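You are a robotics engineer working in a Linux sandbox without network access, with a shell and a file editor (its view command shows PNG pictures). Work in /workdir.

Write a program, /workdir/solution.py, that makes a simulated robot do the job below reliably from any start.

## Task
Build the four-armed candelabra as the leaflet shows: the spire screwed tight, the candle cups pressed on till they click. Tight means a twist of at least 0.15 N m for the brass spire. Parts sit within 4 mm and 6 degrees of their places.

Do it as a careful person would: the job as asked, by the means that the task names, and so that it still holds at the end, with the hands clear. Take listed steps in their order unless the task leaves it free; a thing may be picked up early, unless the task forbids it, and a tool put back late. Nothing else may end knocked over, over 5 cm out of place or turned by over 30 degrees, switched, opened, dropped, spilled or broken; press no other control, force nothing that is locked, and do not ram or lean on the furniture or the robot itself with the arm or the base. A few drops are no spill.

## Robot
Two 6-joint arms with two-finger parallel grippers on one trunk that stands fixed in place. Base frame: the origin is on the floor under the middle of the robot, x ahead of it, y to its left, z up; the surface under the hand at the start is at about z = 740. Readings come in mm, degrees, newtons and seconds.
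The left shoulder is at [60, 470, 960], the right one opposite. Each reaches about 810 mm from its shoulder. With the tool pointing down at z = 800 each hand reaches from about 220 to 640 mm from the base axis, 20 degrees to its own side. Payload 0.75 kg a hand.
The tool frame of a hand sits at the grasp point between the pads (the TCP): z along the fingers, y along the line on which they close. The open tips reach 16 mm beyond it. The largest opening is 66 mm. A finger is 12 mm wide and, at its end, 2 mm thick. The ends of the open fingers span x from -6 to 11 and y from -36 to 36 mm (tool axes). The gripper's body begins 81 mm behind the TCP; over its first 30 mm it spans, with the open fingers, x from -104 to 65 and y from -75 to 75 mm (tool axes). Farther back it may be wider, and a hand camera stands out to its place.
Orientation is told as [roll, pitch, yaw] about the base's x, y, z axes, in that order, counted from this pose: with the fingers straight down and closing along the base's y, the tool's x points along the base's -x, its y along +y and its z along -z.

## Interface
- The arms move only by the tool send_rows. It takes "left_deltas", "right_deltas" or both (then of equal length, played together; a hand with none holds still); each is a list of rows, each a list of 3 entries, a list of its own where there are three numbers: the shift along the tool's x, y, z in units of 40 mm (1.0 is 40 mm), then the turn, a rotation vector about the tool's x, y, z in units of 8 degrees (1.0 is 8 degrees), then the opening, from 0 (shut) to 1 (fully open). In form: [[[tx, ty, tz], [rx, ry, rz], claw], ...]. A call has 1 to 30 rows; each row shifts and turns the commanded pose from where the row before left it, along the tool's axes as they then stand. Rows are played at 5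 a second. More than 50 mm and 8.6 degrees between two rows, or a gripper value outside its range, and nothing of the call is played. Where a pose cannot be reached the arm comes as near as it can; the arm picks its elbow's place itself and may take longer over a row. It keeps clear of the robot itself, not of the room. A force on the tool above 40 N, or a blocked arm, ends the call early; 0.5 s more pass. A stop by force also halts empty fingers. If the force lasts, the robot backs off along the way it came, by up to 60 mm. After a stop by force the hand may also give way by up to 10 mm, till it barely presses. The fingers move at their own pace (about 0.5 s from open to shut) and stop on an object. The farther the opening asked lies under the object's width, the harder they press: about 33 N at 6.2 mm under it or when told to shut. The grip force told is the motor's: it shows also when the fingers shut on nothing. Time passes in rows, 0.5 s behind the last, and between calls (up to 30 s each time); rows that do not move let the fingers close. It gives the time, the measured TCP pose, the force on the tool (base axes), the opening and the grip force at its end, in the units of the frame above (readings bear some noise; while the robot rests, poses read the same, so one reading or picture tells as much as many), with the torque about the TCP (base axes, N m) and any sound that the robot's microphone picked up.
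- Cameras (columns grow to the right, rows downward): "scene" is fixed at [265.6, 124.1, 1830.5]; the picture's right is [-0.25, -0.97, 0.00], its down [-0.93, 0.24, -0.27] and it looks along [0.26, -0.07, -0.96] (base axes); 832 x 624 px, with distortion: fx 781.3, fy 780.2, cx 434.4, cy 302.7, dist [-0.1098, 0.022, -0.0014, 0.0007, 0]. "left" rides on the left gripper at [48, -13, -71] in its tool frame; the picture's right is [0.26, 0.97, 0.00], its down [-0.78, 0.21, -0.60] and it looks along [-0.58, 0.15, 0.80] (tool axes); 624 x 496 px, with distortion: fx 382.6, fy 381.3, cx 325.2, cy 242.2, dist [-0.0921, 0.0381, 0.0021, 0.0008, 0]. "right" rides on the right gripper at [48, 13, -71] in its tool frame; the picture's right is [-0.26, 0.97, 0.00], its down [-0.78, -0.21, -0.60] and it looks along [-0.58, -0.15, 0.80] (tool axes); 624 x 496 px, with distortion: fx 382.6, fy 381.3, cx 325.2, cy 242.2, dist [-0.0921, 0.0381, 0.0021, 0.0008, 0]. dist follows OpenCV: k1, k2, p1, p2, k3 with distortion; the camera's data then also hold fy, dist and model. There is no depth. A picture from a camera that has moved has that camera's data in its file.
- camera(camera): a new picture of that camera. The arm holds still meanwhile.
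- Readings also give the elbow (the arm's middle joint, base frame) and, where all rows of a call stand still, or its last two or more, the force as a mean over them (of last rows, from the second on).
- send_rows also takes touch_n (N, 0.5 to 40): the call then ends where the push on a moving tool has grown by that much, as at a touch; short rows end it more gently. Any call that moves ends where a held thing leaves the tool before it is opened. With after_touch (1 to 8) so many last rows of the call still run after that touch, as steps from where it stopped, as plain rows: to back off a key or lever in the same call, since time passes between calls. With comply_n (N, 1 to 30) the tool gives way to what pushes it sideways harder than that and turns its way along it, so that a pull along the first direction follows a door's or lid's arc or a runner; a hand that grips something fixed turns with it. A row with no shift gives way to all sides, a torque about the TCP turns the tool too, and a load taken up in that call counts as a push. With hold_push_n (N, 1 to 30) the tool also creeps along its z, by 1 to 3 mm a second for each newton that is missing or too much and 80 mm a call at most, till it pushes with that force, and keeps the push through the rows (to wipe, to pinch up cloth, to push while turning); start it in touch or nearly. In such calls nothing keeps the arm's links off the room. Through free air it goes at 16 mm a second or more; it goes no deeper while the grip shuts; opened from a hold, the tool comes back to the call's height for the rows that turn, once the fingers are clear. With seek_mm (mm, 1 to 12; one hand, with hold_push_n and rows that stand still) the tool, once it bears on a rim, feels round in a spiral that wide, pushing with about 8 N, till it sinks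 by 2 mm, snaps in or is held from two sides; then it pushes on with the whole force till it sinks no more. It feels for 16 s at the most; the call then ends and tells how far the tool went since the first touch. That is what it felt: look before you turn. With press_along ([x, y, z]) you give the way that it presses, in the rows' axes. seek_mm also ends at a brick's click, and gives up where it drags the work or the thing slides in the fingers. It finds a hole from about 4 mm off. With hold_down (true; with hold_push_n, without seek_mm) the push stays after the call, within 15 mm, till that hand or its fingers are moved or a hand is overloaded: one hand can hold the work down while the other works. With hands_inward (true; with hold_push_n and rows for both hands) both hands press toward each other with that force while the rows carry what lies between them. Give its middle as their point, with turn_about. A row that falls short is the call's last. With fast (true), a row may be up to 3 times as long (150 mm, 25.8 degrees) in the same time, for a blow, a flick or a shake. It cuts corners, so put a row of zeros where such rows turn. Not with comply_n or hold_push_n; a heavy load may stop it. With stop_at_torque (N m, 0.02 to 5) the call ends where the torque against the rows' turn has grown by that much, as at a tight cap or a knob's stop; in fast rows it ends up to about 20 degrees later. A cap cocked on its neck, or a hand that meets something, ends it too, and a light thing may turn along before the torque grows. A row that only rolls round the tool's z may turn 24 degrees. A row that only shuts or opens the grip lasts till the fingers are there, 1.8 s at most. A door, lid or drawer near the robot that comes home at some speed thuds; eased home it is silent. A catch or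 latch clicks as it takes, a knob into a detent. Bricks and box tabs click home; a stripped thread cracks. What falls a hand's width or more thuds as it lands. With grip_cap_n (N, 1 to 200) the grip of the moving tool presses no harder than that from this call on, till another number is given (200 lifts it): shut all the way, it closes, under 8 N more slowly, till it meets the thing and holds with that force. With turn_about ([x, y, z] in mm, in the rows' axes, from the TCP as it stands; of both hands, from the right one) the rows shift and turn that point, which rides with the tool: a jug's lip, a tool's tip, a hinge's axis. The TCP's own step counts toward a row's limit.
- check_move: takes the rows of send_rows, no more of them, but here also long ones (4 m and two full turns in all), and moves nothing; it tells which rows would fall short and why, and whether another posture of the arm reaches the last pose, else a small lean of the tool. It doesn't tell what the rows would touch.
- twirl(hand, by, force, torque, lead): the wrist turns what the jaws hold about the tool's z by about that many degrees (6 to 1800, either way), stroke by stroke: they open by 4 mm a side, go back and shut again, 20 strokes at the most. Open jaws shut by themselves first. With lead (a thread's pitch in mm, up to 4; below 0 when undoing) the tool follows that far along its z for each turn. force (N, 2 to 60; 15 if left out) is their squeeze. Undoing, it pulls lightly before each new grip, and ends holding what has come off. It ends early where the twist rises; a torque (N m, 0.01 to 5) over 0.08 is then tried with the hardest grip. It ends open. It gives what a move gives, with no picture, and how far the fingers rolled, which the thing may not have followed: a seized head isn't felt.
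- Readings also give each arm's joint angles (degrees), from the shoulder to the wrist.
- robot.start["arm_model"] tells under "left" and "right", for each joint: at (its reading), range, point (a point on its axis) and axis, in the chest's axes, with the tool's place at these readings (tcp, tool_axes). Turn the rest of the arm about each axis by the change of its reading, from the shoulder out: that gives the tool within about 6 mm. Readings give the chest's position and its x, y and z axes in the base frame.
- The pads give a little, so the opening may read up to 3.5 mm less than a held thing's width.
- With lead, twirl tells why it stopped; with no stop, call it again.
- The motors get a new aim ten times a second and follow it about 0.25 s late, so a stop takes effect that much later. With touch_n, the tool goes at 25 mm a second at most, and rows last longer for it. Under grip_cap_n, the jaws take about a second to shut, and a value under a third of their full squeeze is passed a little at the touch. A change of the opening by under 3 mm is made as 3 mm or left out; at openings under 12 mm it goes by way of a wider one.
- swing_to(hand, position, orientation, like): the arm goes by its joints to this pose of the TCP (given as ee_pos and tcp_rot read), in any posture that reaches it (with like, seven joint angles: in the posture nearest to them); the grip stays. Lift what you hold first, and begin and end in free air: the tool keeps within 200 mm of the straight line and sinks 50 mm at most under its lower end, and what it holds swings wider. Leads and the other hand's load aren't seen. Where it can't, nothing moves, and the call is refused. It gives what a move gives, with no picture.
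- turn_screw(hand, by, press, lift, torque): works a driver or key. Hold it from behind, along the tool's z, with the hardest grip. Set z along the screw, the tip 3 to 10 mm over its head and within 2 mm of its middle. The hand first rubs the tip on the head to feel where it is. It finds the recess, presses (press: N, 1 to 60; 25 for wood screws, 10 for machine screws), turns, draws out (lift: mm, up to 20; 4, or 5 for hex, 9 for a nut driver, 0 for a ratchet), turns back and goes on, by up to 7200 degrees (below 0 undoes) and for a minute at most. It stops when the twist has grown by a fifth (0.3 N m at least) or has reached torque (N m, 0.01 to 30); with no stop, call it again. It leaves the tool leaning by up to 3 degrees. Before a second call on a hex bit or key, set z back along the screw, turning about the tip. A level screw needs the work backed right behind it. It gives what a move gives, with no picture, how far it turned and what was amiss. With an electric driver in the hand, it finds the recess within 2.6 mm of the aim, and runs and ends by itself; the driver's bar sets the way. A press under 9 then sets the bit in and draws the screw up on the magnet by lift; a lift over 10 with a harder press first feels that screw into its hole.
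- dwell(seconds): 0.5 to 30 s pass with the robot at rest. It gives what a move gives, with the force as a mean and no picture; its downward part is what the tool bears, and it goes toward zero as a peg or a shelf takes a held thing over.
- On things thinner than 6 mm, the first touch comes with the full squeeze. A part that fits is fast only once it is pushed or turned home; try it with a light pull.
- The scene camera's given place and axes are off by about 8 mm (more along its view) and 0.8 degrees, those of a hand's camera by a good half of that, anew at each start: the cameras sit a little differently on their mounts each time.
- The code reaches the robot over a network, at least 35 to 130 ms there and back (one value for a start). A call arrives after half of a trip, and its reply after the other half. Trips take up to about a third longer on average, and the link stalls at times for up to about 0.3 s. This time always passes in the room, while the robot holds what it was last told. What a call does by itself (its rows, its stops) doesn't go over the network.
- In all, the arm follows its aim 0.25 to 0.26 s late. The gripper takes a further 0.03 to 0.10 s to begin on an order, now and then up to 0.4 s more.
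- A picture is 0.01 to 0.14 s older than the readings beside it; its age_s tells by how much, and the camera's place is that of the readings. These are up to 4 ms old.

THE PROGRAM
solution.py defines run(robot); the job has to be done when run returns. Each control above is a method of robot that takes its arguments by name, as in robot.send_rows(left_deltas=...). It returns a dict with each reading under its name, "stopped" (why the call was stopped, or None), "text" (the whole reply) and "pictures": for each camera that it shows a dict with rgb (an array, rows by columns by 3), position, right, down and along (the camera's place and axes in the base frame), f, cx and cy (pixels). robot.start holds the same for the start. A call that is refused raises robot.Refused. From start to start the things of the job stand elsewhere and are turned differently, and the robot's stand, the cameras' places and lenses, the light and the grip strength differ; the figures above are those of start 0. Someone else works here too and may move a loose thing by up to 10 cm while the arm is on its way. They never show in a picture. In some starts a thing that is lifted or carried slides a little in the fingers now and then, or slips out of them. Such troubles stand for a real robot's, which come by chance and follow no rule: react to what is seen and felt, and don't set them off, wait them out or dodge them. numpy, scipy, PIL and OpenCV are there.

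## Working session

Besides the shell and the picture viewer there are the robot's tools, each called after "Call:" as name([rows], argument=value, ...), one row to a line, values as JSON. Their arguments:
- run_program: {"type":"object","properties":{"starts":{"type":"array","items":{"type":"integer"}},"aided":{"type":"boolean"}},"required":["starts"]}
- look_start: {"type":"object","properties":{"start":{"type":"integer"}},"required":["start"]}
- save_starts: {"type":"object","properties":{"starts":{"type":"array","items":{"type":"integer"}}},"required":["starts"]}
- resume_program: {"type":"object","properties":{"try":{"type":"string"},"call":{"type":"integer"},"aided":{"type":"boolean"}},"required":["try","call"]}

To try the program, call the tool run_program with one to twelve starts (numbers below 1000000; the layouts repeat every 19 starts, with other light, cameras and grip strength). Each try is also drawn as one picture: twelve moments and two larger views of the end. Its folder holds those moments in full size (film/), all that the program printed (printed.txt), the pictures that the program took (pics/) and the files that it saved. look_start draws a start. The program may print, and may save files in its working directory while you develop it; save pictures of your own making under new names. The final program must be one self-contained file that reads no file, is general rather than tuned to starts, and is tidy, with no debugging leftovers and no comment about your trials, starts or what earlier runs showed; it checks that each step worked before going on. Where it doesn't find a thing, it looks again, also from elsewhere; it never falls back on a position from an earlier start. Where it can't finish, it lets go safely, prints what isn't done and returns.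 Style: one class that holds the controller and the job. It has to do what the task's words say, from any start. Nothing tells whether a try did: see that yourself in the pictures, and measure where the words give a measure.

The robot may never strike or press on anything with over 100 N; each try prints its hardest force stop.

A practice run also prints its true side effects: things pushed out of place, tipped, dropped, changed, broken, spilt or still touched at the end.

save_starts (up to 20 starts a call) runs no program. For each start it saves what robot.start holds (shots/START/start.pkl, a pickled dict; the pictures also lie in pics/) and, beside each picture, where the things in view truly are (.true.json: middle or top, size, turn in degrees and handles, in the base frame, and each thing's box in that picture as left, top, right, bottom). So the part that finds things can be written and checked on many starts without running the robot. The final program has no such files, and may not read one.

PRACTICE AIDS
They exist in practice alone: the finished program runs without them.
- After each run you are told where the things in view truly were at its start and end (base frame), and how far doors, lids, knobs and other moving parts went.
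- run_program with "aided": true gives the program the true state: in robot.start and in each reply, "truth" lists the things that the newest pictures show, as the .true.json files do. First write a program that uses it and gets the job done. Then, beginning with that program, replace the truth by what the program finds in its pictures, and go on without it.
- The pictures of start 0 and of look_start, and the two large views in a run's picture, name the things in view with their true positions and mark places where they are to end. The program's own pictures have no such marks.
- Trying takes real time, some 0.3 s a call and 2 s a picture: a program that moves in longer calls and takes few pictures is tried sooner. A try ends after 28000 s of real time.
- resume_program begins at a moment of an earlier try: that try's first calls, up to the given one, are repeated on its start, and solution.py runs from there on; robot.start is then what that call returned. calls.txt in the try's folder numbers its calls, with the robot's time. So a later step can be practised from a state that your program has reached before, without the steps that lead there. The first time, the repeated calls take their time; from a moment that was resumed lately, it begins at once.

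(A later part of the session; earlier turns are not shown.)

```bash
cd /workdir; sed -n 1,290p src/o_job.py
```

```text
    # ------------------------------------------------------------ going and looking

    def moved(self, hand, stopped):
        """Makes sure that a move has ended freely, with the load still in the hand."""
        arm = self.arms[hand]
        if arm.held and self.gap(hand) < 0.6 * arm.width - 2:
            part, arm.held, arm.load = arm.held, None, 0.0
            part.pose = rested(part.kind, self.tool(hand) @ arm.grip, self.tray)
            self.lose(part, "has slipped out")
        if stopped:
            self.doubt = EVERYTHING
            raise Trouble(f"the {hand} arm was stopped: {stopped}")

    def lose(self, part, how):
        part.sure, part.failures, self.doubt = False, part.failures + 1, max(self.doubt, SOMETHING)
        raise Trouble(f"the {part.kind} {how}")

    def go(self, hand, goal):
        """Takes the arm to a posture if there is a free way; tells whether there was."""
        path = self.route(hand, goal) if np.isfinite(goal).all() else None
        if path is not None:
            self.moved(hand, self.sweep(hand, path))
        return path is not None

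    def park(self, hand):
        return np.abs(self.joints(hand) - PARK).max() < 0.1 or self.go(hand, PARK)

    def travel(self, hand, tool):
        if not self.go(hand, inverse(hand, tool)) and not (self.park(OTHER[hand]) and self.go(hand, inverse(hand, tool))):
            raise Trouble(f"the {hand} arm has no free way")

    def look(self, hand, points, eyes=(), **wishes):
        """A view of the points from another side than from these eyes; an empty list if none can be had."""
        for q in self.viewpoints(hand, points, eyes, **wishes):
            if self.go(hand, q):
                return [self.snap(hand)]
        return []

    def eye(self, hand, tool):
        return (tool @ self.mount(hand))[:3, 3]

    def survey(self):
        """Pictures of the whole table from all cameras."""
        views = []
        for hand in HANDS:
            self.park(OTHER[hand])
            for q in SURVEY[spare_room(self.room(), hand, SURVEY, OPEN, COARSE_PROBES) > 14]:
                views += [self.snap(hand)] if self.go(hand, q) else []
            self.park(hand)
        return [self.snap("scene")] + views

    def look_around(self, place):
        """Pictures of a place on the table from all sides that can be reached."""
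        views, points = [], place + lattice([-40, 0, 40], [-40, 0, 40], [10])
        for hand in HANDS:
            self.park(OTHER[hand])
            for _ in range(3):
                views += self.look(hand, points, [v.pose[:3, 3] for v in views], ranges=(270, 340), heights=(35, 50, 65, 80))
            self.park(hand)
        return [self.snap("scene")] + views

    # ------------------------------------------------------------ knowing where things are

    def missing(self):
        return {kind: count - sum(p.kind == kind and p.sure for p in self.parts) for kind, count in COUNT.items()}

    def metal(self, views, low=TABLE_LOW, high=TABLE_HIGH):
        """The volume of metal that the views show, without the leaflet's print."""
        volume = metal_volume(views, low, high)
        cells = np.argwhere(volume)
        x, y, z = carry(invert(self.leaflet), low + cells * CELL).T
        volume[tuple(cells[(x > 0.57 * z - 4) & (np.abs(y) < 230) | (over_floor(self.tray, low + cells * CELL) < -1)].T)] = 0
        return volume

    def search(self, views, least=LEAST_MERIT, low=TABLE_LOW, high=TABLE_HIGH):
        """Looks for the parts whose places are not known. Returns the place of most of the metal that is left over."""
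        volume, known = self.metal(views, low, high), [p for p in self.standing() if p.sure]
        for found in find_parts(views, self.missing(), volume, low, known, self.tray, least):
            missed = [p for p in self.parts if p.kind == found.kind and not p.sure]
            if missed:
                part = min(missed, key=lambda p: norm(p.pose[:3, 3] - found.pose[:3, 3]))
                part.pose, part.sure = found.pose, True
            else:
                self.parts.append(SimpleNamespace(kind=found.kind, pose=found.pose, sure=True, failures=0))
        rest = ndimage.uniform_filter(np.abs(volume).sum(2), 15)
        return np.r_[low[:2] + CELL * np.array(np.unravel_index(rest.argmax(), rest.shape)), TABLE]

    def search_near(self, place, least):
        reach = np.array([140, 140, 200])
        self.search(self.look_around(place), least, np.maximum(TABLE_LOW, place - reach), np.minimum(TABLE_HIGH, place + reach))

    def search_all(self, views):
        """Searches the whole table, and looks more closely wherever metal is left over while a part is missing."""
        for least in (0.7, 0.62, LEAST_MERIT):
            place = self.search(views, least)
            if not any(self.missing().values()):
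                break
            views += self.look_around(place)
        else:
            self.search(views)

    def take_stock(self):
        """Finds lost parts near where they were; failing that, checks every part against new views of the table."""
        for part in [p for p in self.parts if not p.sure and p.failures < 3] * (self.doubt == SOMETHING):
            if not part.sure:
                self.search_near(part.pose[:3, 3], 0.75)
        if self.doubt == EVERYTHING or not all(p.sure for p in self.parts):
            views = self.survey()
            if self.built:
                self.find_work(views)
            for part in self.loose():
                seen = judge(part.kind, part.pose, views, cover_of(self.standing(part)), self.tray, (5, 3, 2))
                part.pose, part.sure = seen.pose, seen.merit > 0.7
            self.search_all(views)
        self.parts, self.doubt = [p for p in self.parts if p.sure], NOTHING

    def refit(self, part, views):
        """Fits a loose part to new views; returns by how many mm it was off. It counts as lost if they don't show it."""
        cover, before = cover_of(self.standing(part)), part.pose
        fits = [judge(part.kind, before, views, cover, self.tray, spans, 220) for spans in ((3, 2, 1.5), (9, 7, 5, 3, 2, 1.5))]
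        best = max(fits, key=lambda p: p.merit)
        best = max([best] + [judge(part.kind, pose, views, cover, self.tray, (3, 2, 1.5), 220) for pose in look_alikes(best)[1:]],
                   key=lambda p: p.merit * (1.03 if p is best else 1))
        if min(best.merit, judge(part.kind, best.pose, views[-1:], cover, self.tray, (1.5,), 400).merit) < LEAST_MERIT / 2:
            self.lose(part, "is not where it was")
        part.pose = nearest_like(part.kind, best.pose, before)
        return norm(carry(part.pose, SHAPES[part.kind].inner) - carry(before, SHAPES[part.kind].inner)).max()

    def work_shape(self):
        return solid([moved(SHAPES[p.kind], invert(self.built[0].pose) @ p.pose) for p in self.built], rod=True)

    def move_work(self, foot):
        change = foot @ invert(self.built[0].pose)
        for part in self.built:
            part.pose = change @ part.pose
        return change

    def follow_work(self, views, others=()):
        """Fits the candelabra, as far as it is built, to new views; returns how far it has moved, as a pose."""
        foot = self.built[0].pose
        work = belief(self.work_shape(), foot, (4, 4, 1.5, 0.004, 0.004, 0.02), foot)
        fit([work, *others], views, (8, 5, 3, 2), cover_of([]), [0.2] + [1.5] * (len(views) - 1), 400)
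        if work.support < LEAST_SUPPORT:
            self.doubt = EVERYTHING
            raise Trouble("the candelabra is not where it was")
        return self.move_work(work.pose)

    def find_work(self, views):
        """Finds the candelabra in views of the whole table, wherever it has been moved."""
        foot, shape = self.built[0].pose, self.work_shape()
        places = [p[:2, 3] - foot[:2, 3] for p in propose("foot", self.metal(views), TABLE_LOW, 1)]
        guesses = [foot] + [shift(*place, 0) @ foot @ turn(2, yaw) for place in places for yaw in rad(np.arange(0, 360, 15))]
        fits = [fit([belief(shape, pose, (6, 6, 1.5, 0.004, 0.004, 0.1), pose)], best_views(views, shape, pose, 6), (10, 6, 3, 2),
                    cover_of([])) for pose in guesses]
        self.move_work(max(fits, key=lambda b: b.support * (1.25 if b is fits[0] else 1)).pose)

    def held_belief(self, hand, slip=np.zeros(6)):
        """Where the held part is; it can slide along the pads and turn, most easily about the line on which they close."""
        arm, pads = self.arms[hand], shift(PAD_MIDDLE, 0, 8)
        pivot = self.tool(hand) @ pads
        return belief(SHAPES[arm.held.kind], pivot @ nudged(np.eye(4), slip) @ invert(pads) @ arm.grip, GRIP_SPREAD, pivot)

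    def regard(self, hand, views):
        """Finds how the held part sits in the fingers, where it may have slid or swung; returns by how many mm."""
        arm, cover, before = self.arms[hand], cover_of(self.standing()), self.arms[hand].grip
        slips = [np.zeros(6), *self.chance.normal(size=(20, 6)) * GRIP_SPREAD * ([2.5, 1, 2.5, 1, 3.5, 1] if arm.firm else [3, 3, 3, 7, 4, 7])]
        fits = [fit([self.held_belief(hand, slip)], views, (7, 5, 3, 2, 1.5), cover, [0.2] + [1.5] * (len(views) - 1)) for slip in slips]
        best = max(fits, key=lambda b: b.support * min(1, b.count / (fits[0].count + 1)) * (1.25 if b is fits[0] else 1))
        arm.held.pose = best.pose
        arm.grip, points = invert(self.tool(hand)) @ best.pose, best.shape.inner
        return norm(carry(nearest_like(arm.held.kind, arm.grip, before), points) - carry(before, points)).max()

    # ------------------------------------------------------------ taking and setting down

    def grip(self, hand, opening):
        arm = self.arms[hand]
        arm.opening = opening
        return self.play(hand, self.rows_to(hand, [arm.command] * 4))

    def take(self, part, move, plan):
        """Looks at a part, planning anew if it lies otherwise than thought, and grips it. Returns the hand."""
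        views, shape = [], SHAPES[part.kind]
        for _ in range(4):
            hand, grasp = move.hand, invert(part.pose) @ move.start @ move.grasp
            hover = part.pose @ grasp @ shift(0, 0, -HOVER)
            self.park(OTHER[hand])
            views = views or self.look(hand, carry(part.pose, shape.inner), [self.eye(hand, hover)])
            self.travel(hand, hover)
            views.append(self.snap(hand))
            if self.refit(part, views) < 2.5:
                break
            move = plan()
            if not move:
                raise Trouble(f"the {part.kind} cannot be taken as it lies")
        else:
            self.lose(part, "does not lie still")
        arm = self.arms[hand]
        arm.grip, arm.width, arm.release, arm.firm = invert(grasp), move.width, move.opening, move.firm
        self.close_on(hand, part)
        return hand

    def close_on(self, hand, part):
        """Moves in on a part from just before it, and grips it."""
        arm = self.arms[hand]
        tool, arm.opening = part.pose @ invert(arm.grip), arm.release
        self.moved(hand, self.glide(hand, tool @ shift(0, 0, -24)))
        self.settle(hand, tool @ shift(0, 0, -24), 1.5, 1)
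        self.moved(hand, self.glide(hand, tool, 6, free=False))
        self.grip(hand, 0)
        if not (arm.width - 4 if arm.firm else 0.45 * arm.width) < self.gap(hand) < arm.width + 3.5:
            self.grip(hand, arm.release)
            self.glide(hand, tool @ shift(0, 0, -HOVER))
            self.lose(part, "was missed by the fingers")
        arm.held, arm.load, arm.width = part, MASS[part.kind], min(arm.width, self.gap(hand) + 3)

    def lift(self, hand):
        self.moved(hand, self.glide(hand, shift(0, 0, LIFT) @ self.tool(hand), 7, free=False))
        self.regard(hand, [self.snap(hand)])

    def let_go(self, hand):
        """Opens the fingers and draws them back."""
        arm = self.arms[hand]
        part, tool = arm.held, self.tool(hand)
        part.pose, arm.held, arm.load = tool @ arm.grip, None, 0.0
        self.relax(hand)
        self.grip(hand, arm.release)
        self.moved(hand, self.glide(hand, tool @ shift(0, 0, -HOVER), 7, free=False))

    def set_down(self, hand, pose):
        """Sets the held part down in this pose, on the table or in the rack."""
        arm = self.arms[hand]
        part = arm.held
        if part.kind == "arm" and pose[2, 2] > 0.99 and norm(pose[:2, 3] - self.rack.pose[:2, 3]) < 80:
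            self.put_on(hand, pose, TENON, [self.rack])
            return self.let_go(hand)
        self.travel(hand, shift(0, 0, LIFT - 10) @ pose @ invert(arm.grip))
        self.check_grip(hand, [self.snap(hand)])
        tool = nearest_like(part.kind, pose, part.pose) @ invert(arm.grip)
        self.moved(hand, self.glide(hand, shift(0, 0, 8) @ tool, 8))
        self.moved(hand, self.glide(hand, shift(0, 0, -2.5) @ tool, 3, free=False))
        self.let_go(hand)
        part.pose = rested(part.kind, part.pose, self.tray)

    def check_grip(self, hand, views):
        if self.regard(hand, views) > 6:
            raise Trouble(f"the {self.arms[hand].held.kind} has shifted in the fingers")

    def put_aside(self, hand):
        """Sets the held part down out of the way: in a pose in which it rests or else as upright as can be."""
        part = self.arms[hand].held
        for leans in [RESTS[part.kind]] + [[lean, -lean] for lean in range(25, 180, 25)]:
            move = self.plan_move(part, self.rests(part, leans, 180), None, -30, regrasp=False)
            if move:
                self.set_down(hand, move.end)
                return leans is RESTS[part.kind] or self.lose(part, "may have tipped")
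        raise Trouble(f"the {part.kind} cannot be set down")

    # ------------------------------------------------------------ putting a part on its seat

    def sight(self, hand, goal, slide, hosts, views):
        """Measures the held part and the mouth of its seat in the same views; returns the goal as it truly lies."""
        arm, frame = self.arms[hand], hosts[0].pose
        self.check_grip(hand, views)
        held = self.held_belief(hand)
        if hosts is self.built:
            goal, frame = self.follow_work(views, [held]) @ goal, hosts[0].pose
        mouth = goal @ shift(0, 0, 0 if arm.held.kind == "arm" else slide)
        centre, cover = (invert(frame) @ mouth)[:3, 3], cover_of(self.standing())
        shape = solid([cropped(moved(SHAPES[p.kind], invert(frame) @ p.pose), centre, MOUTH_RANGE) for p in hosts],
                      rod=hosts is self.built)
        seat = belief(shape, frame, (2, 2, 1.5, 0.015, 0.015, 0.015), mouth)
        fit([seat, held], views, (4, 2.5, 1.5, 1), cover[norm(cover - mouth[:3, 3]) > MOUTH_RANGE + 6],
            [0.2] + [1.5] * (len(views) - 1), 300)
        arm.grip = invert(self.tool(hand)) @ held.pose
        goal = seat.pose @ invert(frame) @ goal
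        return goal if SHAPES[arm.held.kind].folds else nearest_like(arm.held.kind, goal, held.pose)

    def height_over(self, hand, goal):
        """Where the held part's leading end is, in the axes of its goal."""
        arm = self.arms[hand]
        end = shift(0, 0, -TENON * (arm.held.kind == "arm"))
        return (invert(goal @ end) @ self.tool(hand) @ arm.grip @ end)[:3, 3]

    def slide_on(self, hand, goal, slide):
        """Lowers the held part along its seat's axis, feeling about where it catches. Tells how far from home it is."""
        arm, caught = self.arms[hand], 0
        proud = PROUD.get(arm.held.kind, 0)
        while caught < 9:
            height = self.height_over(hand, goal)[2]
            aim = max(height - (5 if caught else 9 if height > slide - 22 else 36), proud - 3)
```

```bash
cd /workdir; sed -n 291,560p src/o_job.py; cat src/z_run.py; cat dev/harness.py dev/full.py
```

```text
            angle, reach = 2.4 * caught, np.interp(caught, [1, 2, 8], [0, 1, 2.2])
            twist = rad(dict(hub=1.8, arm=0.7).get(arm.held.kind, 0) * caught) * (-1) ** caught
            target = goal @ shift(reach * np.cos(angle), reach * np.sin(angle), aim) @ turn(2, twist)
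            self.moved(hand, self.glide(hand, target @ invert(arm.grip), 3 if height - aim < 10 else 6, free=False))
            reached = self.height_over(hand, goal)[2]
            if reached < proud + 2.5 and aim < proud + 1:
                break
            caught = caught + 1 if reached > aim + 2.5 else 0
        return reached

    def press(self, hand, goal):
        """Presses the held cup down, harder and harder, till it clicks or gives way."""
        clicks = self.clicks
        for force in range(6, 22, 3):
            stopped, (x, y, z) = self.push(hand, -force * goal[:3, 2]), self.height_over(hand, goal)
            if stopped or self.clicks > clicks or np.hypot(x, y) > 7 or z < -9:
                break
        self.relax(hand)

    def put_on(self, hand, goal, slide, hosts):
        """Slides the held part onto its seat, while the other hand watches from the side. Returns the seat."""
        arm, helper, eyes, clicks = self.arms[hand], OTHER[hand], [], self.clicks
        part = arm.held
        self.travel(hand, goal @ shift(0, 0, slide + 12) @ invert(arm.grip))
        for _ in range(2):
            way = goal @ shift(0, 0, np.linspace(0, slide, 4)) @ invert(arm.grip)
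            avoid = [block_obstacle(*b) for tool in [*way, way[0] @ shift(0, 0, -HOVER)] for b in arm_blocks(hand, inverse(hand, tool), OPEN)[:7]
                     if np.isfinite(b[1]).all()]
            mouth = carry(goal, lattice([-5, 5], [-5, 5], np.array([-3, 4, 11]) + (0 if part.kind == "arm" else slide)))
            side = self.look(helper, mouth, eyes + [self.eye(hand, self.tool(hand))], heights=(8, 20, 35), avoid=avoid)
            eyes += [view.pose[:3, 3] for view in side]
            for again in range(3):
                views = [self.snap(hand)] + ([self.snap(helper) for _ in side] if again else side)
                goal = self.sight(hand, goal, slide, hosts, views)
                near = norm(self.height_over(hand, goal) - [0, 0, slide + 5]) < 3
                self.settle(hand, goal @ shift(0, 0, slide + 5) @ invert(arm.grip))
                self.moved(hand, None)
                if near:
                    break
            on = self.slide_on(hand, goal, slide) < max(0.4 * slide, PROUD.get(part.kind, 0) + 3.5)
            if on and part.kind == "cup" and self.clicks == clicks:
                self.press(hand, goal)
            if self.clicks > clicks if part.kind == "cup" else on:
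                return goal
            self.moved(hand, self.glide(hand, goal @ shift(0, 0, slide + 12) @ invert(arm.grip), 6, free=False))
        part.failures, arm.firm = part.failures + 1, False
        raise Trouble(f"the {part.kind} does not go on")

    def twist(self, hand):
        """The torque that is read against a clockwise roll of the tool, friction included."""
        return -np.dot(self.reply[hand + "_ft_torque"], self.tool(hand)[:3, 2])

    def screw(self, hand, height):
        """Turns the spire, which the hand holds on the rod's tip, stroke by stroke; tells whether it got tight.

        Long strokes run it down till the twist rises. Short ones then tighten it as far as the pads hold."""
        arm, friction, snug, firm = self.arms[hand], [], False, 0
        self.park(OTHER[hand])
        spire, arm.held, arm.load = arm.held, None, 0.0
        for stroke in range(24):
            start, twists = SIDE[hand] * arm.q[5], []
            for step in range(1, 5) if snug else ():
                self.roll(hand, start + rad(3.5) * step)
                twists.append(self.twist(hand) - np.mean(friction))
            snug = np.mean(twists[1:]) > TIGHT / 2 if snug else bool(self.roll(hand, STROKE, 11, stop_at_torque=0.12))
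            firm += bool(twists) and np.sort(twists)[-2] > TIGHT + 0.02
            height = max(0, height - (SIDE[hand] * arm.q[5] - start) / (2 * np.pi) * PITCH)
            self.note(stroke, snug, twists, height)
            self.relax(hand)
            self.grip(hand, SPIRE_OPENING)
            self.moved(hand, self.roll(hand, rad(7) * (stroke % 3) - STROKE))
            friction.append(-self.twist(hand))
            spire.pose = self.built[0].pose @ SEATS["spire"][1][0] @ shift(0, 0, height)
            spire.pose = self.follow_work([self.snap(hand)], [belief(SHAPES["spire"], spire.pose, (3.0, 0.01))]) @ spire.pose
            tool = nearest_like("spire", spire.pose @ shift(0, 0, 19.5 - height) @ turn(0, np.pi), self.tool(hand))
            if firm == 3:
                break
            self.settle(hand, tool @ shift(-2 * snug, 0, 0), 0.7)
            self.relax(hand)
            self.grip(hand, 0)
            if self.gap(hand) < 14:
                break
        self.grip(hand, SPIRE_OPENING)
        self.moved(hand, self.glide(hand, tool @ shift(0, 0, -HOVER - 12), 7, free=False))
        arm.grip = invert(tool) @ spire.pose
        return firm > 0

    def measure_seat(self, part, goal, views):
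        """Fits a part that was put on. Returns its seat and how far from that it is, which is infinite if it isn't there."""
        fits = [belief(SHAPES[part.kind], pose, (1.5, 1.5, 4, 0.04, 0.04, 0.04)) for pose in (part.pose, goal)]
        goal = self.follow_work(views, fits[:1]) @ goal
        seen = max([fits[0], fit(fits[1:], fits[0].views, (5, 3, 2), cover_of(self.built))], key=lambda b: b.support)
        part.pose = seen.pose
        return goal, abs((invert(goal) @ seen.pose)[2, 3]) if seen.support > LEAST_SUPPORT else np.inf

    def install(self, hand, goal, slide):
        """Puts the held part on its seat, makes it fast and sees that it is home."""
        part, helper = self.arms[hand].held, OTHER[hand]
        goal = self.put_on(hand, goal, slide, self.built)
        for attempt in range(3):
            if attempt:
                self.close_on(hand, part)
            if part.kind == "spire":
                self.tight = self.screw(hand, np.clip(self.height_over(hand, goal)[2], 0, THREAD))
            else:
                if attempt:
                    self.slide_on(hand, goal, slide)
                self.let_go(hand)
            views = [self.snap(hand), self.snap(helper)]
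            goal, off = self.measure_seat(part, goal, views)
            if off > 2.5:
                views += self.look(helper, carry(goal, SHAPES[part.kind].inner), [v.pose[:3, 3] for v in views], heights=(8, 20, 35))
                goal, off = self.measure_seat(part, goal, views)
            if part.kind == "cup" or off < 2.5 and (self.tight or part.kind != "spire"):
                break
            if off == np.inf:
                self.lose(part, "has not stayed on its seat")
        else:
            self.faults += [f"the {part.kind} sits {off:.0f} mm off its seat"] * int(off > 4)
        part.pose = part.pose if SHAPES[part.kind].folds else goal
        self.built.append(part)

    # ------------------------------------------------------------ the steps

    def loose(self, *kinds):
        """The parts, of these kinds or of any, that are yet to be built in and whose places are known."""
        return [p for p in self.standing(self.rack, *self.built) if p.sure and p.kind in (kinds or COUNT)]

    def open_seats(self, kind):
        """The seats that wait for a part of this kind, the hardest to reach first."""
        host, seats, _ = SEATS[kind]
        seats = [p.pose @ seat for p in self.built if p.kind == host for seat in seats]
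        seats = [s for s in seats if all(p.kind != kind or norm(p.pose[:2, 3] - s[:2, 3]) > 15 for p in self.built)]
        return sorted(seats, key=lambda s: -norm(s[:3, 3] - shoulder("left" if kind == "arm" else "right")))

    def covered(self, part):
        """Whether another part lies on this one."""
        others = [shape_obstacle(SHAPES[p.kind], p.pose) for p in self.loose() if p is not part]
        rising = carry(shift(0, 0, np.arange(8, LIFT, 3)) @ part.pose, SHAPES[part.kind].cloud[:, :3])
        return np.sum(distances(others, rising).min(0) < 1) > 12

    def free_up(self, parts):
        """Takes up one of these parts, or else a neighbour, by whatever grasp there is."""
        def apart(a, b):
            return distance_to_shape(SHAPES[a.kind], a.pose, carry(b.pose, SHAPES[b.kind].cloud[:, :3])).min()
        near = [p for p in self.loose() if p.kind != "foot" and any(p is not q and apart(p, q) < FAR for q in parts)]
        for part in sorted([p for p in parts if p.kind != "foot"] + near, key=lambda p: 2 * self.covered(p) + p.failures // 2):
            def plan():
                return self.plan_take(part, self.room(part)) or self.plan_take(part, self.room(part), rough=True)
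            move = plan()
            if move:
                return self.lift(self.take(part, move, plan))
        self.doubt = EVERYTHING
        raise Trouble(f"no {parts[0].kind} can be taken")

    def stand_foot(self):
        """Clears a way for the foot, which is too heavy to lift, and slides it to the site."""
        foot = self.loose("foot")[0]
        way, blockers = np.linspace(foot.pose[:2, 3], self.site[:2, 3], 12), []
        for part in self.loose(*SEATS):
            apart = norm(carry(part.pose, SHAPES[part.kind].cloud[:, :3])[:, None, :2] - way).min(0)
            blockers += [part] * int(part.failures < 3 and (apart[-1] < 105 or apart.min() < min(68, apart[0] - 3)))
        move = None if blockers else self.plan_drag(foot, self.site)
        if not move:
            for part in blockers:
                part.failures += 1
            return self.free_up(blockers or [foot])
        hand = self.take(foot, move, lambda: self.plan_drag(foot, self.site))
        arm = self.arms[hand]
        goal = nearest_like("foot", self.site, foot.pose) @ invert(arm.grip)
        try:
            self.moved(hand, self.glide(hand, goal, 6, free=False))
            behind = step_between(self.tool(hand), goal) * [1, 1, 0, 0, 0, 0]
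            self.moved(hand, self.glide(hand, nudged(goal, np.clip(behind, -30, 30)), 6, free=False))
        finally:
            if arm.held:
                self.let_go(hand)
        views = [self.snap(hand)]
        views += self.look(OTHER[hand], carry(foot.pose, SHAPES["foot"].inner), [views[0].pose[:3, 3]], ranges=(250, 300))
        seen = fit([belief(SHAPES["foot"], foot.pose, (8, 8, 5, 0.1, 0.1, 0.02), foot.pose)], views, (14, 9, 5, 3, 2),
                   cover_of(self.standing(foot)), [0.2] + [1.5] * (len(views) - 1), 400)
        if seen.support < LEAST_SUPPORT:
            self.lose(foot, "is not where it was left")
        foot.pose, foot.failures = seen.pose, foot.failures + 1
        off = step_between(nearest_like("foot", self.site, foot.pose), foot.pose)
        if norm(off[3:5]) < rad(3) and (norm(off[:2]) < 18 and abs(off[5]) < rad(15) or foot.failures > 3):
            foot.pose = facing(self.site[:3, 2], foot.pose[:3, 0], foot.pose[:3, 3])
            self.built.append(foot)

    def fetch(self, kind, goals, rise):
        """Takes up the part of this kind that is easiest to bring to the goal."""
        move = part = None
        for regrasp in (False, True):
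            for candidate in (p for p in self.loose(kind) if not self.covered(p)):
                better = self.plan_move(candidate, goals, rise, move.score if move else -12, regrasp)
                move, part = (better, candidate) if better else (move, part)
        if not move:
            return self.free_up(self.loose(kind))
        self.lift(self.take(part, move, lambda: self.plan_move(part, goals, rise)))

    def advance(self, kind):
        """Does the next thing that brings a part of this kind nearer to its place."""
        hand = next((hand for hand in HANDS if self.arms[hand].held), None)
        if hand and (self.doubt or self.arms[hand].held.kind != kind):
            return self.put_aside(hand)
        if self.doubt or not (hand or self.loose(kind)):
            self.doubt = self.doubt or EVERYTHING
            return self.take_stock()
        if kind == "foot":
            return self.stand_foot()
        goals, slide = np.array(self.open_seats(kind)[:1]), SEATS[kind][2]
        if not hand:
            return self.fetch(kind, goals, slide + 12)
        move = self.plan_move(self.arms[hand].held, goals, slide + 12, -30)
        if not move:
            return self.put_aside(hand)
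        return self.set_down(hand, move.end) if move.goal is None else self.install(hand, move.end, slide)

    def get_ready(self):
        """Calibrates the robot and finds the tray, the leaflet and the parts."""
        for hand in HANDS:
            self.moved(hand, self.sweep(hand, [PARK]))
        views = self.survey()
        marks = self.calibrate(views).marks
        self.tray, self.leaflet = find_tray(views), find_leaflet(marks)
        self.furniture = furniture(self.tray, self.leaflet)
        self.rack = SimpleNamespace(kind="rack", pose=self.tray @ RACK_PLACE, sure=True)
        place = (self.tray @ shift(-TRAY_HALF[0] - 88, 10 - self.tray[1, 3], 0))[:3, 3]
        self.parts, self.site = [self.rack], facing(self.tray[:3, 2], np.array([1.0, 0, 0]), place)
        self.search_all(views)

    def to_do(self):
        """How many parts of each kind are yet to be built in, in the leaflet's order."""
        left = {kind: count - sum(p.kind == kind for p in self.built) for kind, count in COUNT.items()}
        return {kind: count for kind, count in left.items() if count}

    def attempt(self, step, *arguments):
        try:
            step(*arguments)
        except (Trouble, ValueError, self.robot.Refused) as trouble:
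            print(trouble)

    def build(self):
        """Does the whole job, and tells what is left undone if it cannot."""
        idle = 0
        while self.to_do() and idle < PATIENCE:
            done = len(self.built)
            self.attempt(self.get_ready) if self.site is None else self.attempt(self.advance, next(iter(self.to_do())))
            idle = 0 if len(self.built) > done else idle + 1
        for hand in HANDS:
            for _ in range(3):
                self.attempt(self.put_aside if self.arms[hand].held else self.park, hand)
        self.faults += [f"{count} x {kind} not built in" for kind, count in self.to_do().items()]
        self.faults += ["the spire is not tight"] * (not self.tight)
        print("Not done: " + "; ".join(self.faults) if self.faults else "The candelabra is built.")


def run(robot):
    CandelabraBuilder(robot).build()


import pickle, time, os, traceback, glob
np.set_printoptions(precision=1, suppress=True, linewidth=200)
cv2.setNumThreads(1)
LOG=open('log.txt','a',buffering=1)
def log(*a): print(*a,file=LOG)
FITS=[]
_fit=fit
def fit(beliefs,*a,**k):
    before=[b.pose for b in beliefs]; r=_fit(beliefs,*a,**k); FITS.append((beliefs,before)); del FITS[:-12]; return r
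def _overlay(v,items,centre,radius,size=330):
    c,d=project(v,centre[None]); r=min(radius*v.lens[0,0]/max(d[0],30),330); s=size/2/r; M=np.array([[s,0,size/2-s*c[0,0]],[0,s,size/2-s*c[0,1]]])
    im=cv2.warpAffine(np.ascontiguousarray(v.rgb[...,::-1]),M,(size,size),flags=cv2.INTER_CUBIC)
    for (sh,T),col in zip(items,((0,0,255),(255,255,0),(0,255,0))):
        P,A,O=outline(sh,carry(invert(T),v.pose[None,:3,3])[0],int(150*max(1,sh.reach/radius)**1.5)); P=carry(T,P)
        if len(P):
            for p in project(v,P[in_sight(v,P)])[0]@M[:,:2].T+M[:,2]: cv2.circle(im,(int(p[0]*16),int(p[1]*16)),14,col,-1,cv2.LINE_AA,4)
    return im
def sd(a,b): d=step_between(a,b); return f'{d[:3]}{np.degrees(d[3:])}'
def tilt(T): return round(float(np.degrees(np.arccos(-T[2,2]))))
class Dev(CandelabraBuilder):
    def __init__(self, robot):
        for h in HANDS: robot.start['pictures'].setdefault(h,dict(along=[0,0,1.],right=[1.,0,0],position=[0,0,0]))
        self.all_views=[]; self.calls=[]; self.t0=time.time(); self.ncall=0; self.nfig=0; super().__init__(robot); os.makedirs('fig',exist_ok=True)
    def say(self,*a): log(f'[{self.ncall}]',*a)
    def fig(self,label,views,items,centre,radius):
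        if not views: return
        im=np.hstack([_overlay(v,items,centre,radius) for v in views[-3:]]); self.nfig+=1
        cv2.putText(im,f'{self.ncall} {label}',(4,16),0,.55,(255,255,255),2); cv2.imwrite(f'fig/{self.ncall:04d}_{self.nfig:03d}_{label}.jpg',im)
    def call(self, control, **a):
        self.ncall+=1; r=super().call(control, **a)
        self.calls.append((self.ncall,control,{k:v for k,v in a.items() if 'deltas' not in k},{k:v for k,v in r.items() if k not in('pictures','truth')},{h:(x.q,x.command) for h,x in self.arms.items()}))
        if r['stopped']: self.say('   STOP',control,r['stopped'])
        for k in r:
            if 'sound' in k or 'hear' in k: self.say('   SOUND',r[k])
        return r
    def snap(self, camera):
        self.ncall+=1; v=super().snap(camera); v.ncall=self.ncall; w=copy(v); w.rgb=w.blocks=None; w.maps=[]; self.all_views.append(w); return v
    def calibrate(self,views):
        r=super().calibrate(views); self.say('calib',r.sightings,'jitter',np.sqrt((r.jitter[:,:3]**2).mean()).round(2)); return r
    def refit(self,part,views):
        before=part.pose; merits=[]; global judge; j=judge
        def spy(*a,**k): r=j(*a,**k); merits.append(round(float(r.merit),2)); return r
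        judge=spy
        try: return super().refit(part,views)
        finally:
            judge=j; sh=SHAPES[part.kind]; self.say('  refit',part.kind,merits,sd(before@shift(*sh.middle),part.pose@shift(*sh.middle)),f'low {over_floor(self.tray,carry(part.pose,sh.cloud[:,:3])).min():.1f}')
            self.keep(part.kind,part.pose,views,'refit'); self.fig('refit_'+part.kind,views,[(sh,part.pose)],carry(part.pose,sh.middle[None])[0],sh.reach*1.3)
    def take(self,part,move,plan):
        self.say('take',part.kind,part.pose[:3,3].round(),move.hand,'tilt',tilt(move.start@move.grasp),tilt(move.end@move.grasp),f'w {move.width:.1f} score {move.score:.1f}','seat' if move.goal is not None else 'rest',f't={time.time()-self.t0:.0f}')
        h=super().take(part,move,plan); self.say(f'  gripped {self.gap(h):.1f}'); return h
    def regard(self,h,views):
        a=self.arms[h]; g=a.grip; global fit; f=fit; sup=[]
        def spy(*x,**k): r=f(*x,**k); sup.append(r); return r
        fit=spy
        try: r=super().regard(h,views)
        finally: fit=f
        b=[s for s in sup if s.pose is a.held.pose][0]; P=shift(PAD_MIDDLE,0,8)
        self.say(f'  held {a.held.kind} gap {self.gap(h):.1f} moved {r:.1f} sup {sup[0].support:.2f}/{sup[0].count} max {max(s.support for s in sup):.2f}','' if b is sup[0] else f'SWITCH {b.support:.2f}/{b.count}',sd(P,a.grip@invert(g)@P))
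        if len(views)==1 or r>4: self.fig('held_'+a.held.kind,b.views,[(b.shape,b.pose)],carry(b.pose,b.shape.middle[None])[0],b.shape.reach*1.3)
        return r
    def push(self,h,F):
        r=super().push(h,F); self.say(f'   push {norm(F):.0f}',self.tool(h)[:3,3],self.reply.get(h+'_mean force'),self.gap(h)); return r
    def search(self,views,*a):
        before=[(p,p.sure) for p in self.parts]; t=time.process_time(); r=super().search(views,*a)
        new=[p for p in self.parts if p.sure and not any(p is q and s for q,s in before)]
        self.say('search',len(views),a[:1],f'{time.process_time()-t:.0f}s',*[f'{p.kind}{p.pose[:3,3].round().astype(int)}' for p in new],'missing',{k:c for k,c in self.missing().items() if c})
        if len(new)<6:
            for p in new: sh=SHAPES[p.kind]; self.fig('found_'+p.kind,best_views(views,sh,p.pose,3),[(sh,p.pose)],carry(p.pose,sh.middle[None])[0],sh.reach*1.6)
        return r
    def attempt(self,step,*a):
        try: step(*a)
        except (Trouble,ValueError,self.robot.Refused) as t:
            self.say('TROUBLE',t,'|',' '.join(f.name for f in traceback.extract_tb(t.__traceback__)[1:]))
            if not isinstance(t,Trouble): log(traceback.format_exc())
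        if self.site is not None: self.save()
        if self.stop_when(self): raise SystemExit
    stop_when=staticmethod(lambda b:False)
    def stand_foot(self):
        try: super().stand_foot()
        finally:
            f=[p for p in self.parts if p.kind=='foot'][0]; self.say('foot',sd(nearest_like('foot',self.site,f.pose),f.pose),len(self.built),*[f'sup {x[0][0].support:.2f} {sd(np.eye(4),x[0][0].motion)}' for x in FITS[-1:]])
    def let_go(self,h):
        self.say(f'  let go gap {self.gap(h):.1f}'); super().let_go(h)
    def follow_work(self,views,others=()):
        try: return super().follow_work(views,others)
        finally:
            b=FITS[-1][0][0]; self.say(f'  work sup {b.support:.2f} n {b.count}',sd(np.eye(4),b.motion),'slack',*[(a.pose-v.pose)[:3,3] for a,v in zip(b.views[1:],views[1:])])
    def sight(self,hand,goal,slide,hosts,views):
        g=super().sight(hand,goal,slide,hosts,views); s,h=FITS[-1][0]; a=self.arms[hand]
        self.say(f'  sight seat {s.support:.2f}/{s.count}',sd(np.eye(4),s.motion),f'held {h.support:.2f}/{h.count}',sd(np.eye(4),h.motion),'at',self.height_over(hand,g))
        self.keep(a.held.kind,h.pose,s.views,'sight'); self.fig('sight_'+a.held.kind,s.views,[(s.shape,s.pose),(h.shape,h.pose)],s.pivot[:3,3]+[0,0,6],40); return g
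    def slide_on(self,hand,goal,slide):
        self.trace=(hand,goal); self.steps=[self.height_over(hand,goal)]
        try: return super().slide_on(hand,goal,slide)
        finally: self.trace=None; self.say('  slide',slide,*self.steps)
    trace=None
    def glide(self,hand,*a,**k):
        r=super().glide(hand,*a,**k)
        if self.trace and self.arms[hand].held: self.steps.append(self.height_over(*self.trace))
        return r
    def measure_seat(self,part,goal,views):
        r=super().measure_seat(part,goal,views); w,s=FITS[-2][0]; s=max([s,FITS[-1][0][0]],key=lambda b:b.support); self.say('  SEATED',part.kind,f'{r[1]:.1f} sup {s.support:.2f}/{s.count}',sd(nearest_like(part.kind,r[0],part.pose),part.pose))
        self.keep(part.kind,s.pose,s.views,'seated'); self.fig('seated_'+part.kind,s.views,[(w.shape,w.pose),(s.shape,s.pose)],carry(s.pose,s.shape.middle[None])[0],max(45,s.shape.reach*1.3)); return r
    def set_down(self,hand,pose):
        self.say('  set down',pose[:3,3].round(),tilt(pose@invert(self.arms[hand].grip))); return super().set_down(hand,pose)
    KEEP=('arms','scene_errors','casts','sample_views','tray','leaflet','rack','site','parts','built','ncall','doubt','clicks','tight','faults')
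    def save(self):
        small={}
        for c,v in self.sample_views.items(): w=small[c]=copy(v); w.maps=[]; w.blocks=None; w.rgb=np.broadcast_to(np.uint8(0),v.rgb.shape).copy()[:,:,:0]
        pickle.dump({k:getattr(self,k) for k in self.KEEP}|dict(sample_views=small),open(f'state_{self.ncall}.pkl','wb'))
    def restore(self,run,call):
        self.__dict__.update(pickle.load(open(glob.glob(f'/workdir/runs/{run}*/state_{call}.pkl')[0],'rb'))); self.furniture=furniture(self.tray,self.leaflet)
        for a in self.arms.values(): a.load=getattr(a,'load',0.0)
        for p in self.parts: p.pose=facing(p.pose[:3,2],p.pose[:3,0],p.pose[:3,3])
        self.call('dwell',seconds=.5)
    def note(self,*a): self.say('   ',*[np.round(x,2) if isinstance(x,(list,float)) else [l for l in x.split('\n') if not l.startswith(('left_','right_','chest','time','right joints','left joints'))] if isinstance(x,str) else x for x in a])
    sets=None
    def keep(self,kind,pose,views,tag):
        if self.sets is not None:
            vs=[copy(v) for v in views]
            for v in vs: v.maps=[]
            self.sets.append((kind,pose,vs,tag,self.ncall,[(p.kind,p.pose) for p in self.standing()]))
    def truth(self,name):
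        t=self.robot.camera(camera='scene').get('truth') or []; self.ncall+=1
        return [(np.round(x['centre'],1).tolist(),x.get('yaw'),x.get('tilt')) for x in t if name in x['name']]
    def dump(self, name='log.pkl'):
        if self.sets: pickle.dump(self.sets,open('sets.pkl','wb'))
        pickle.dump(dict(views=self.all_views,calls=self.calls,arms=self.arms,scene=self.scene_errors,casts=self.casts),open(name,'wb'))

def drive(robot,prepare=None,stop=None,sets=False):
    b=Dev(robot)
    if sets: b.sets=[]
    if stop: b.stop_when=stop
    try:
        if prepare: prepare(b)
        b.build()
    except SystemExit: pass
    except Exception: log(traceback.format_exc())
    finally: b.say(f'END built {len(b.built)} faults {b.faults} t={time.time()-b.t0:.0f} cpu={time.process_time():.0f}'); b.dump()
def run(robot): drive(robot)
```

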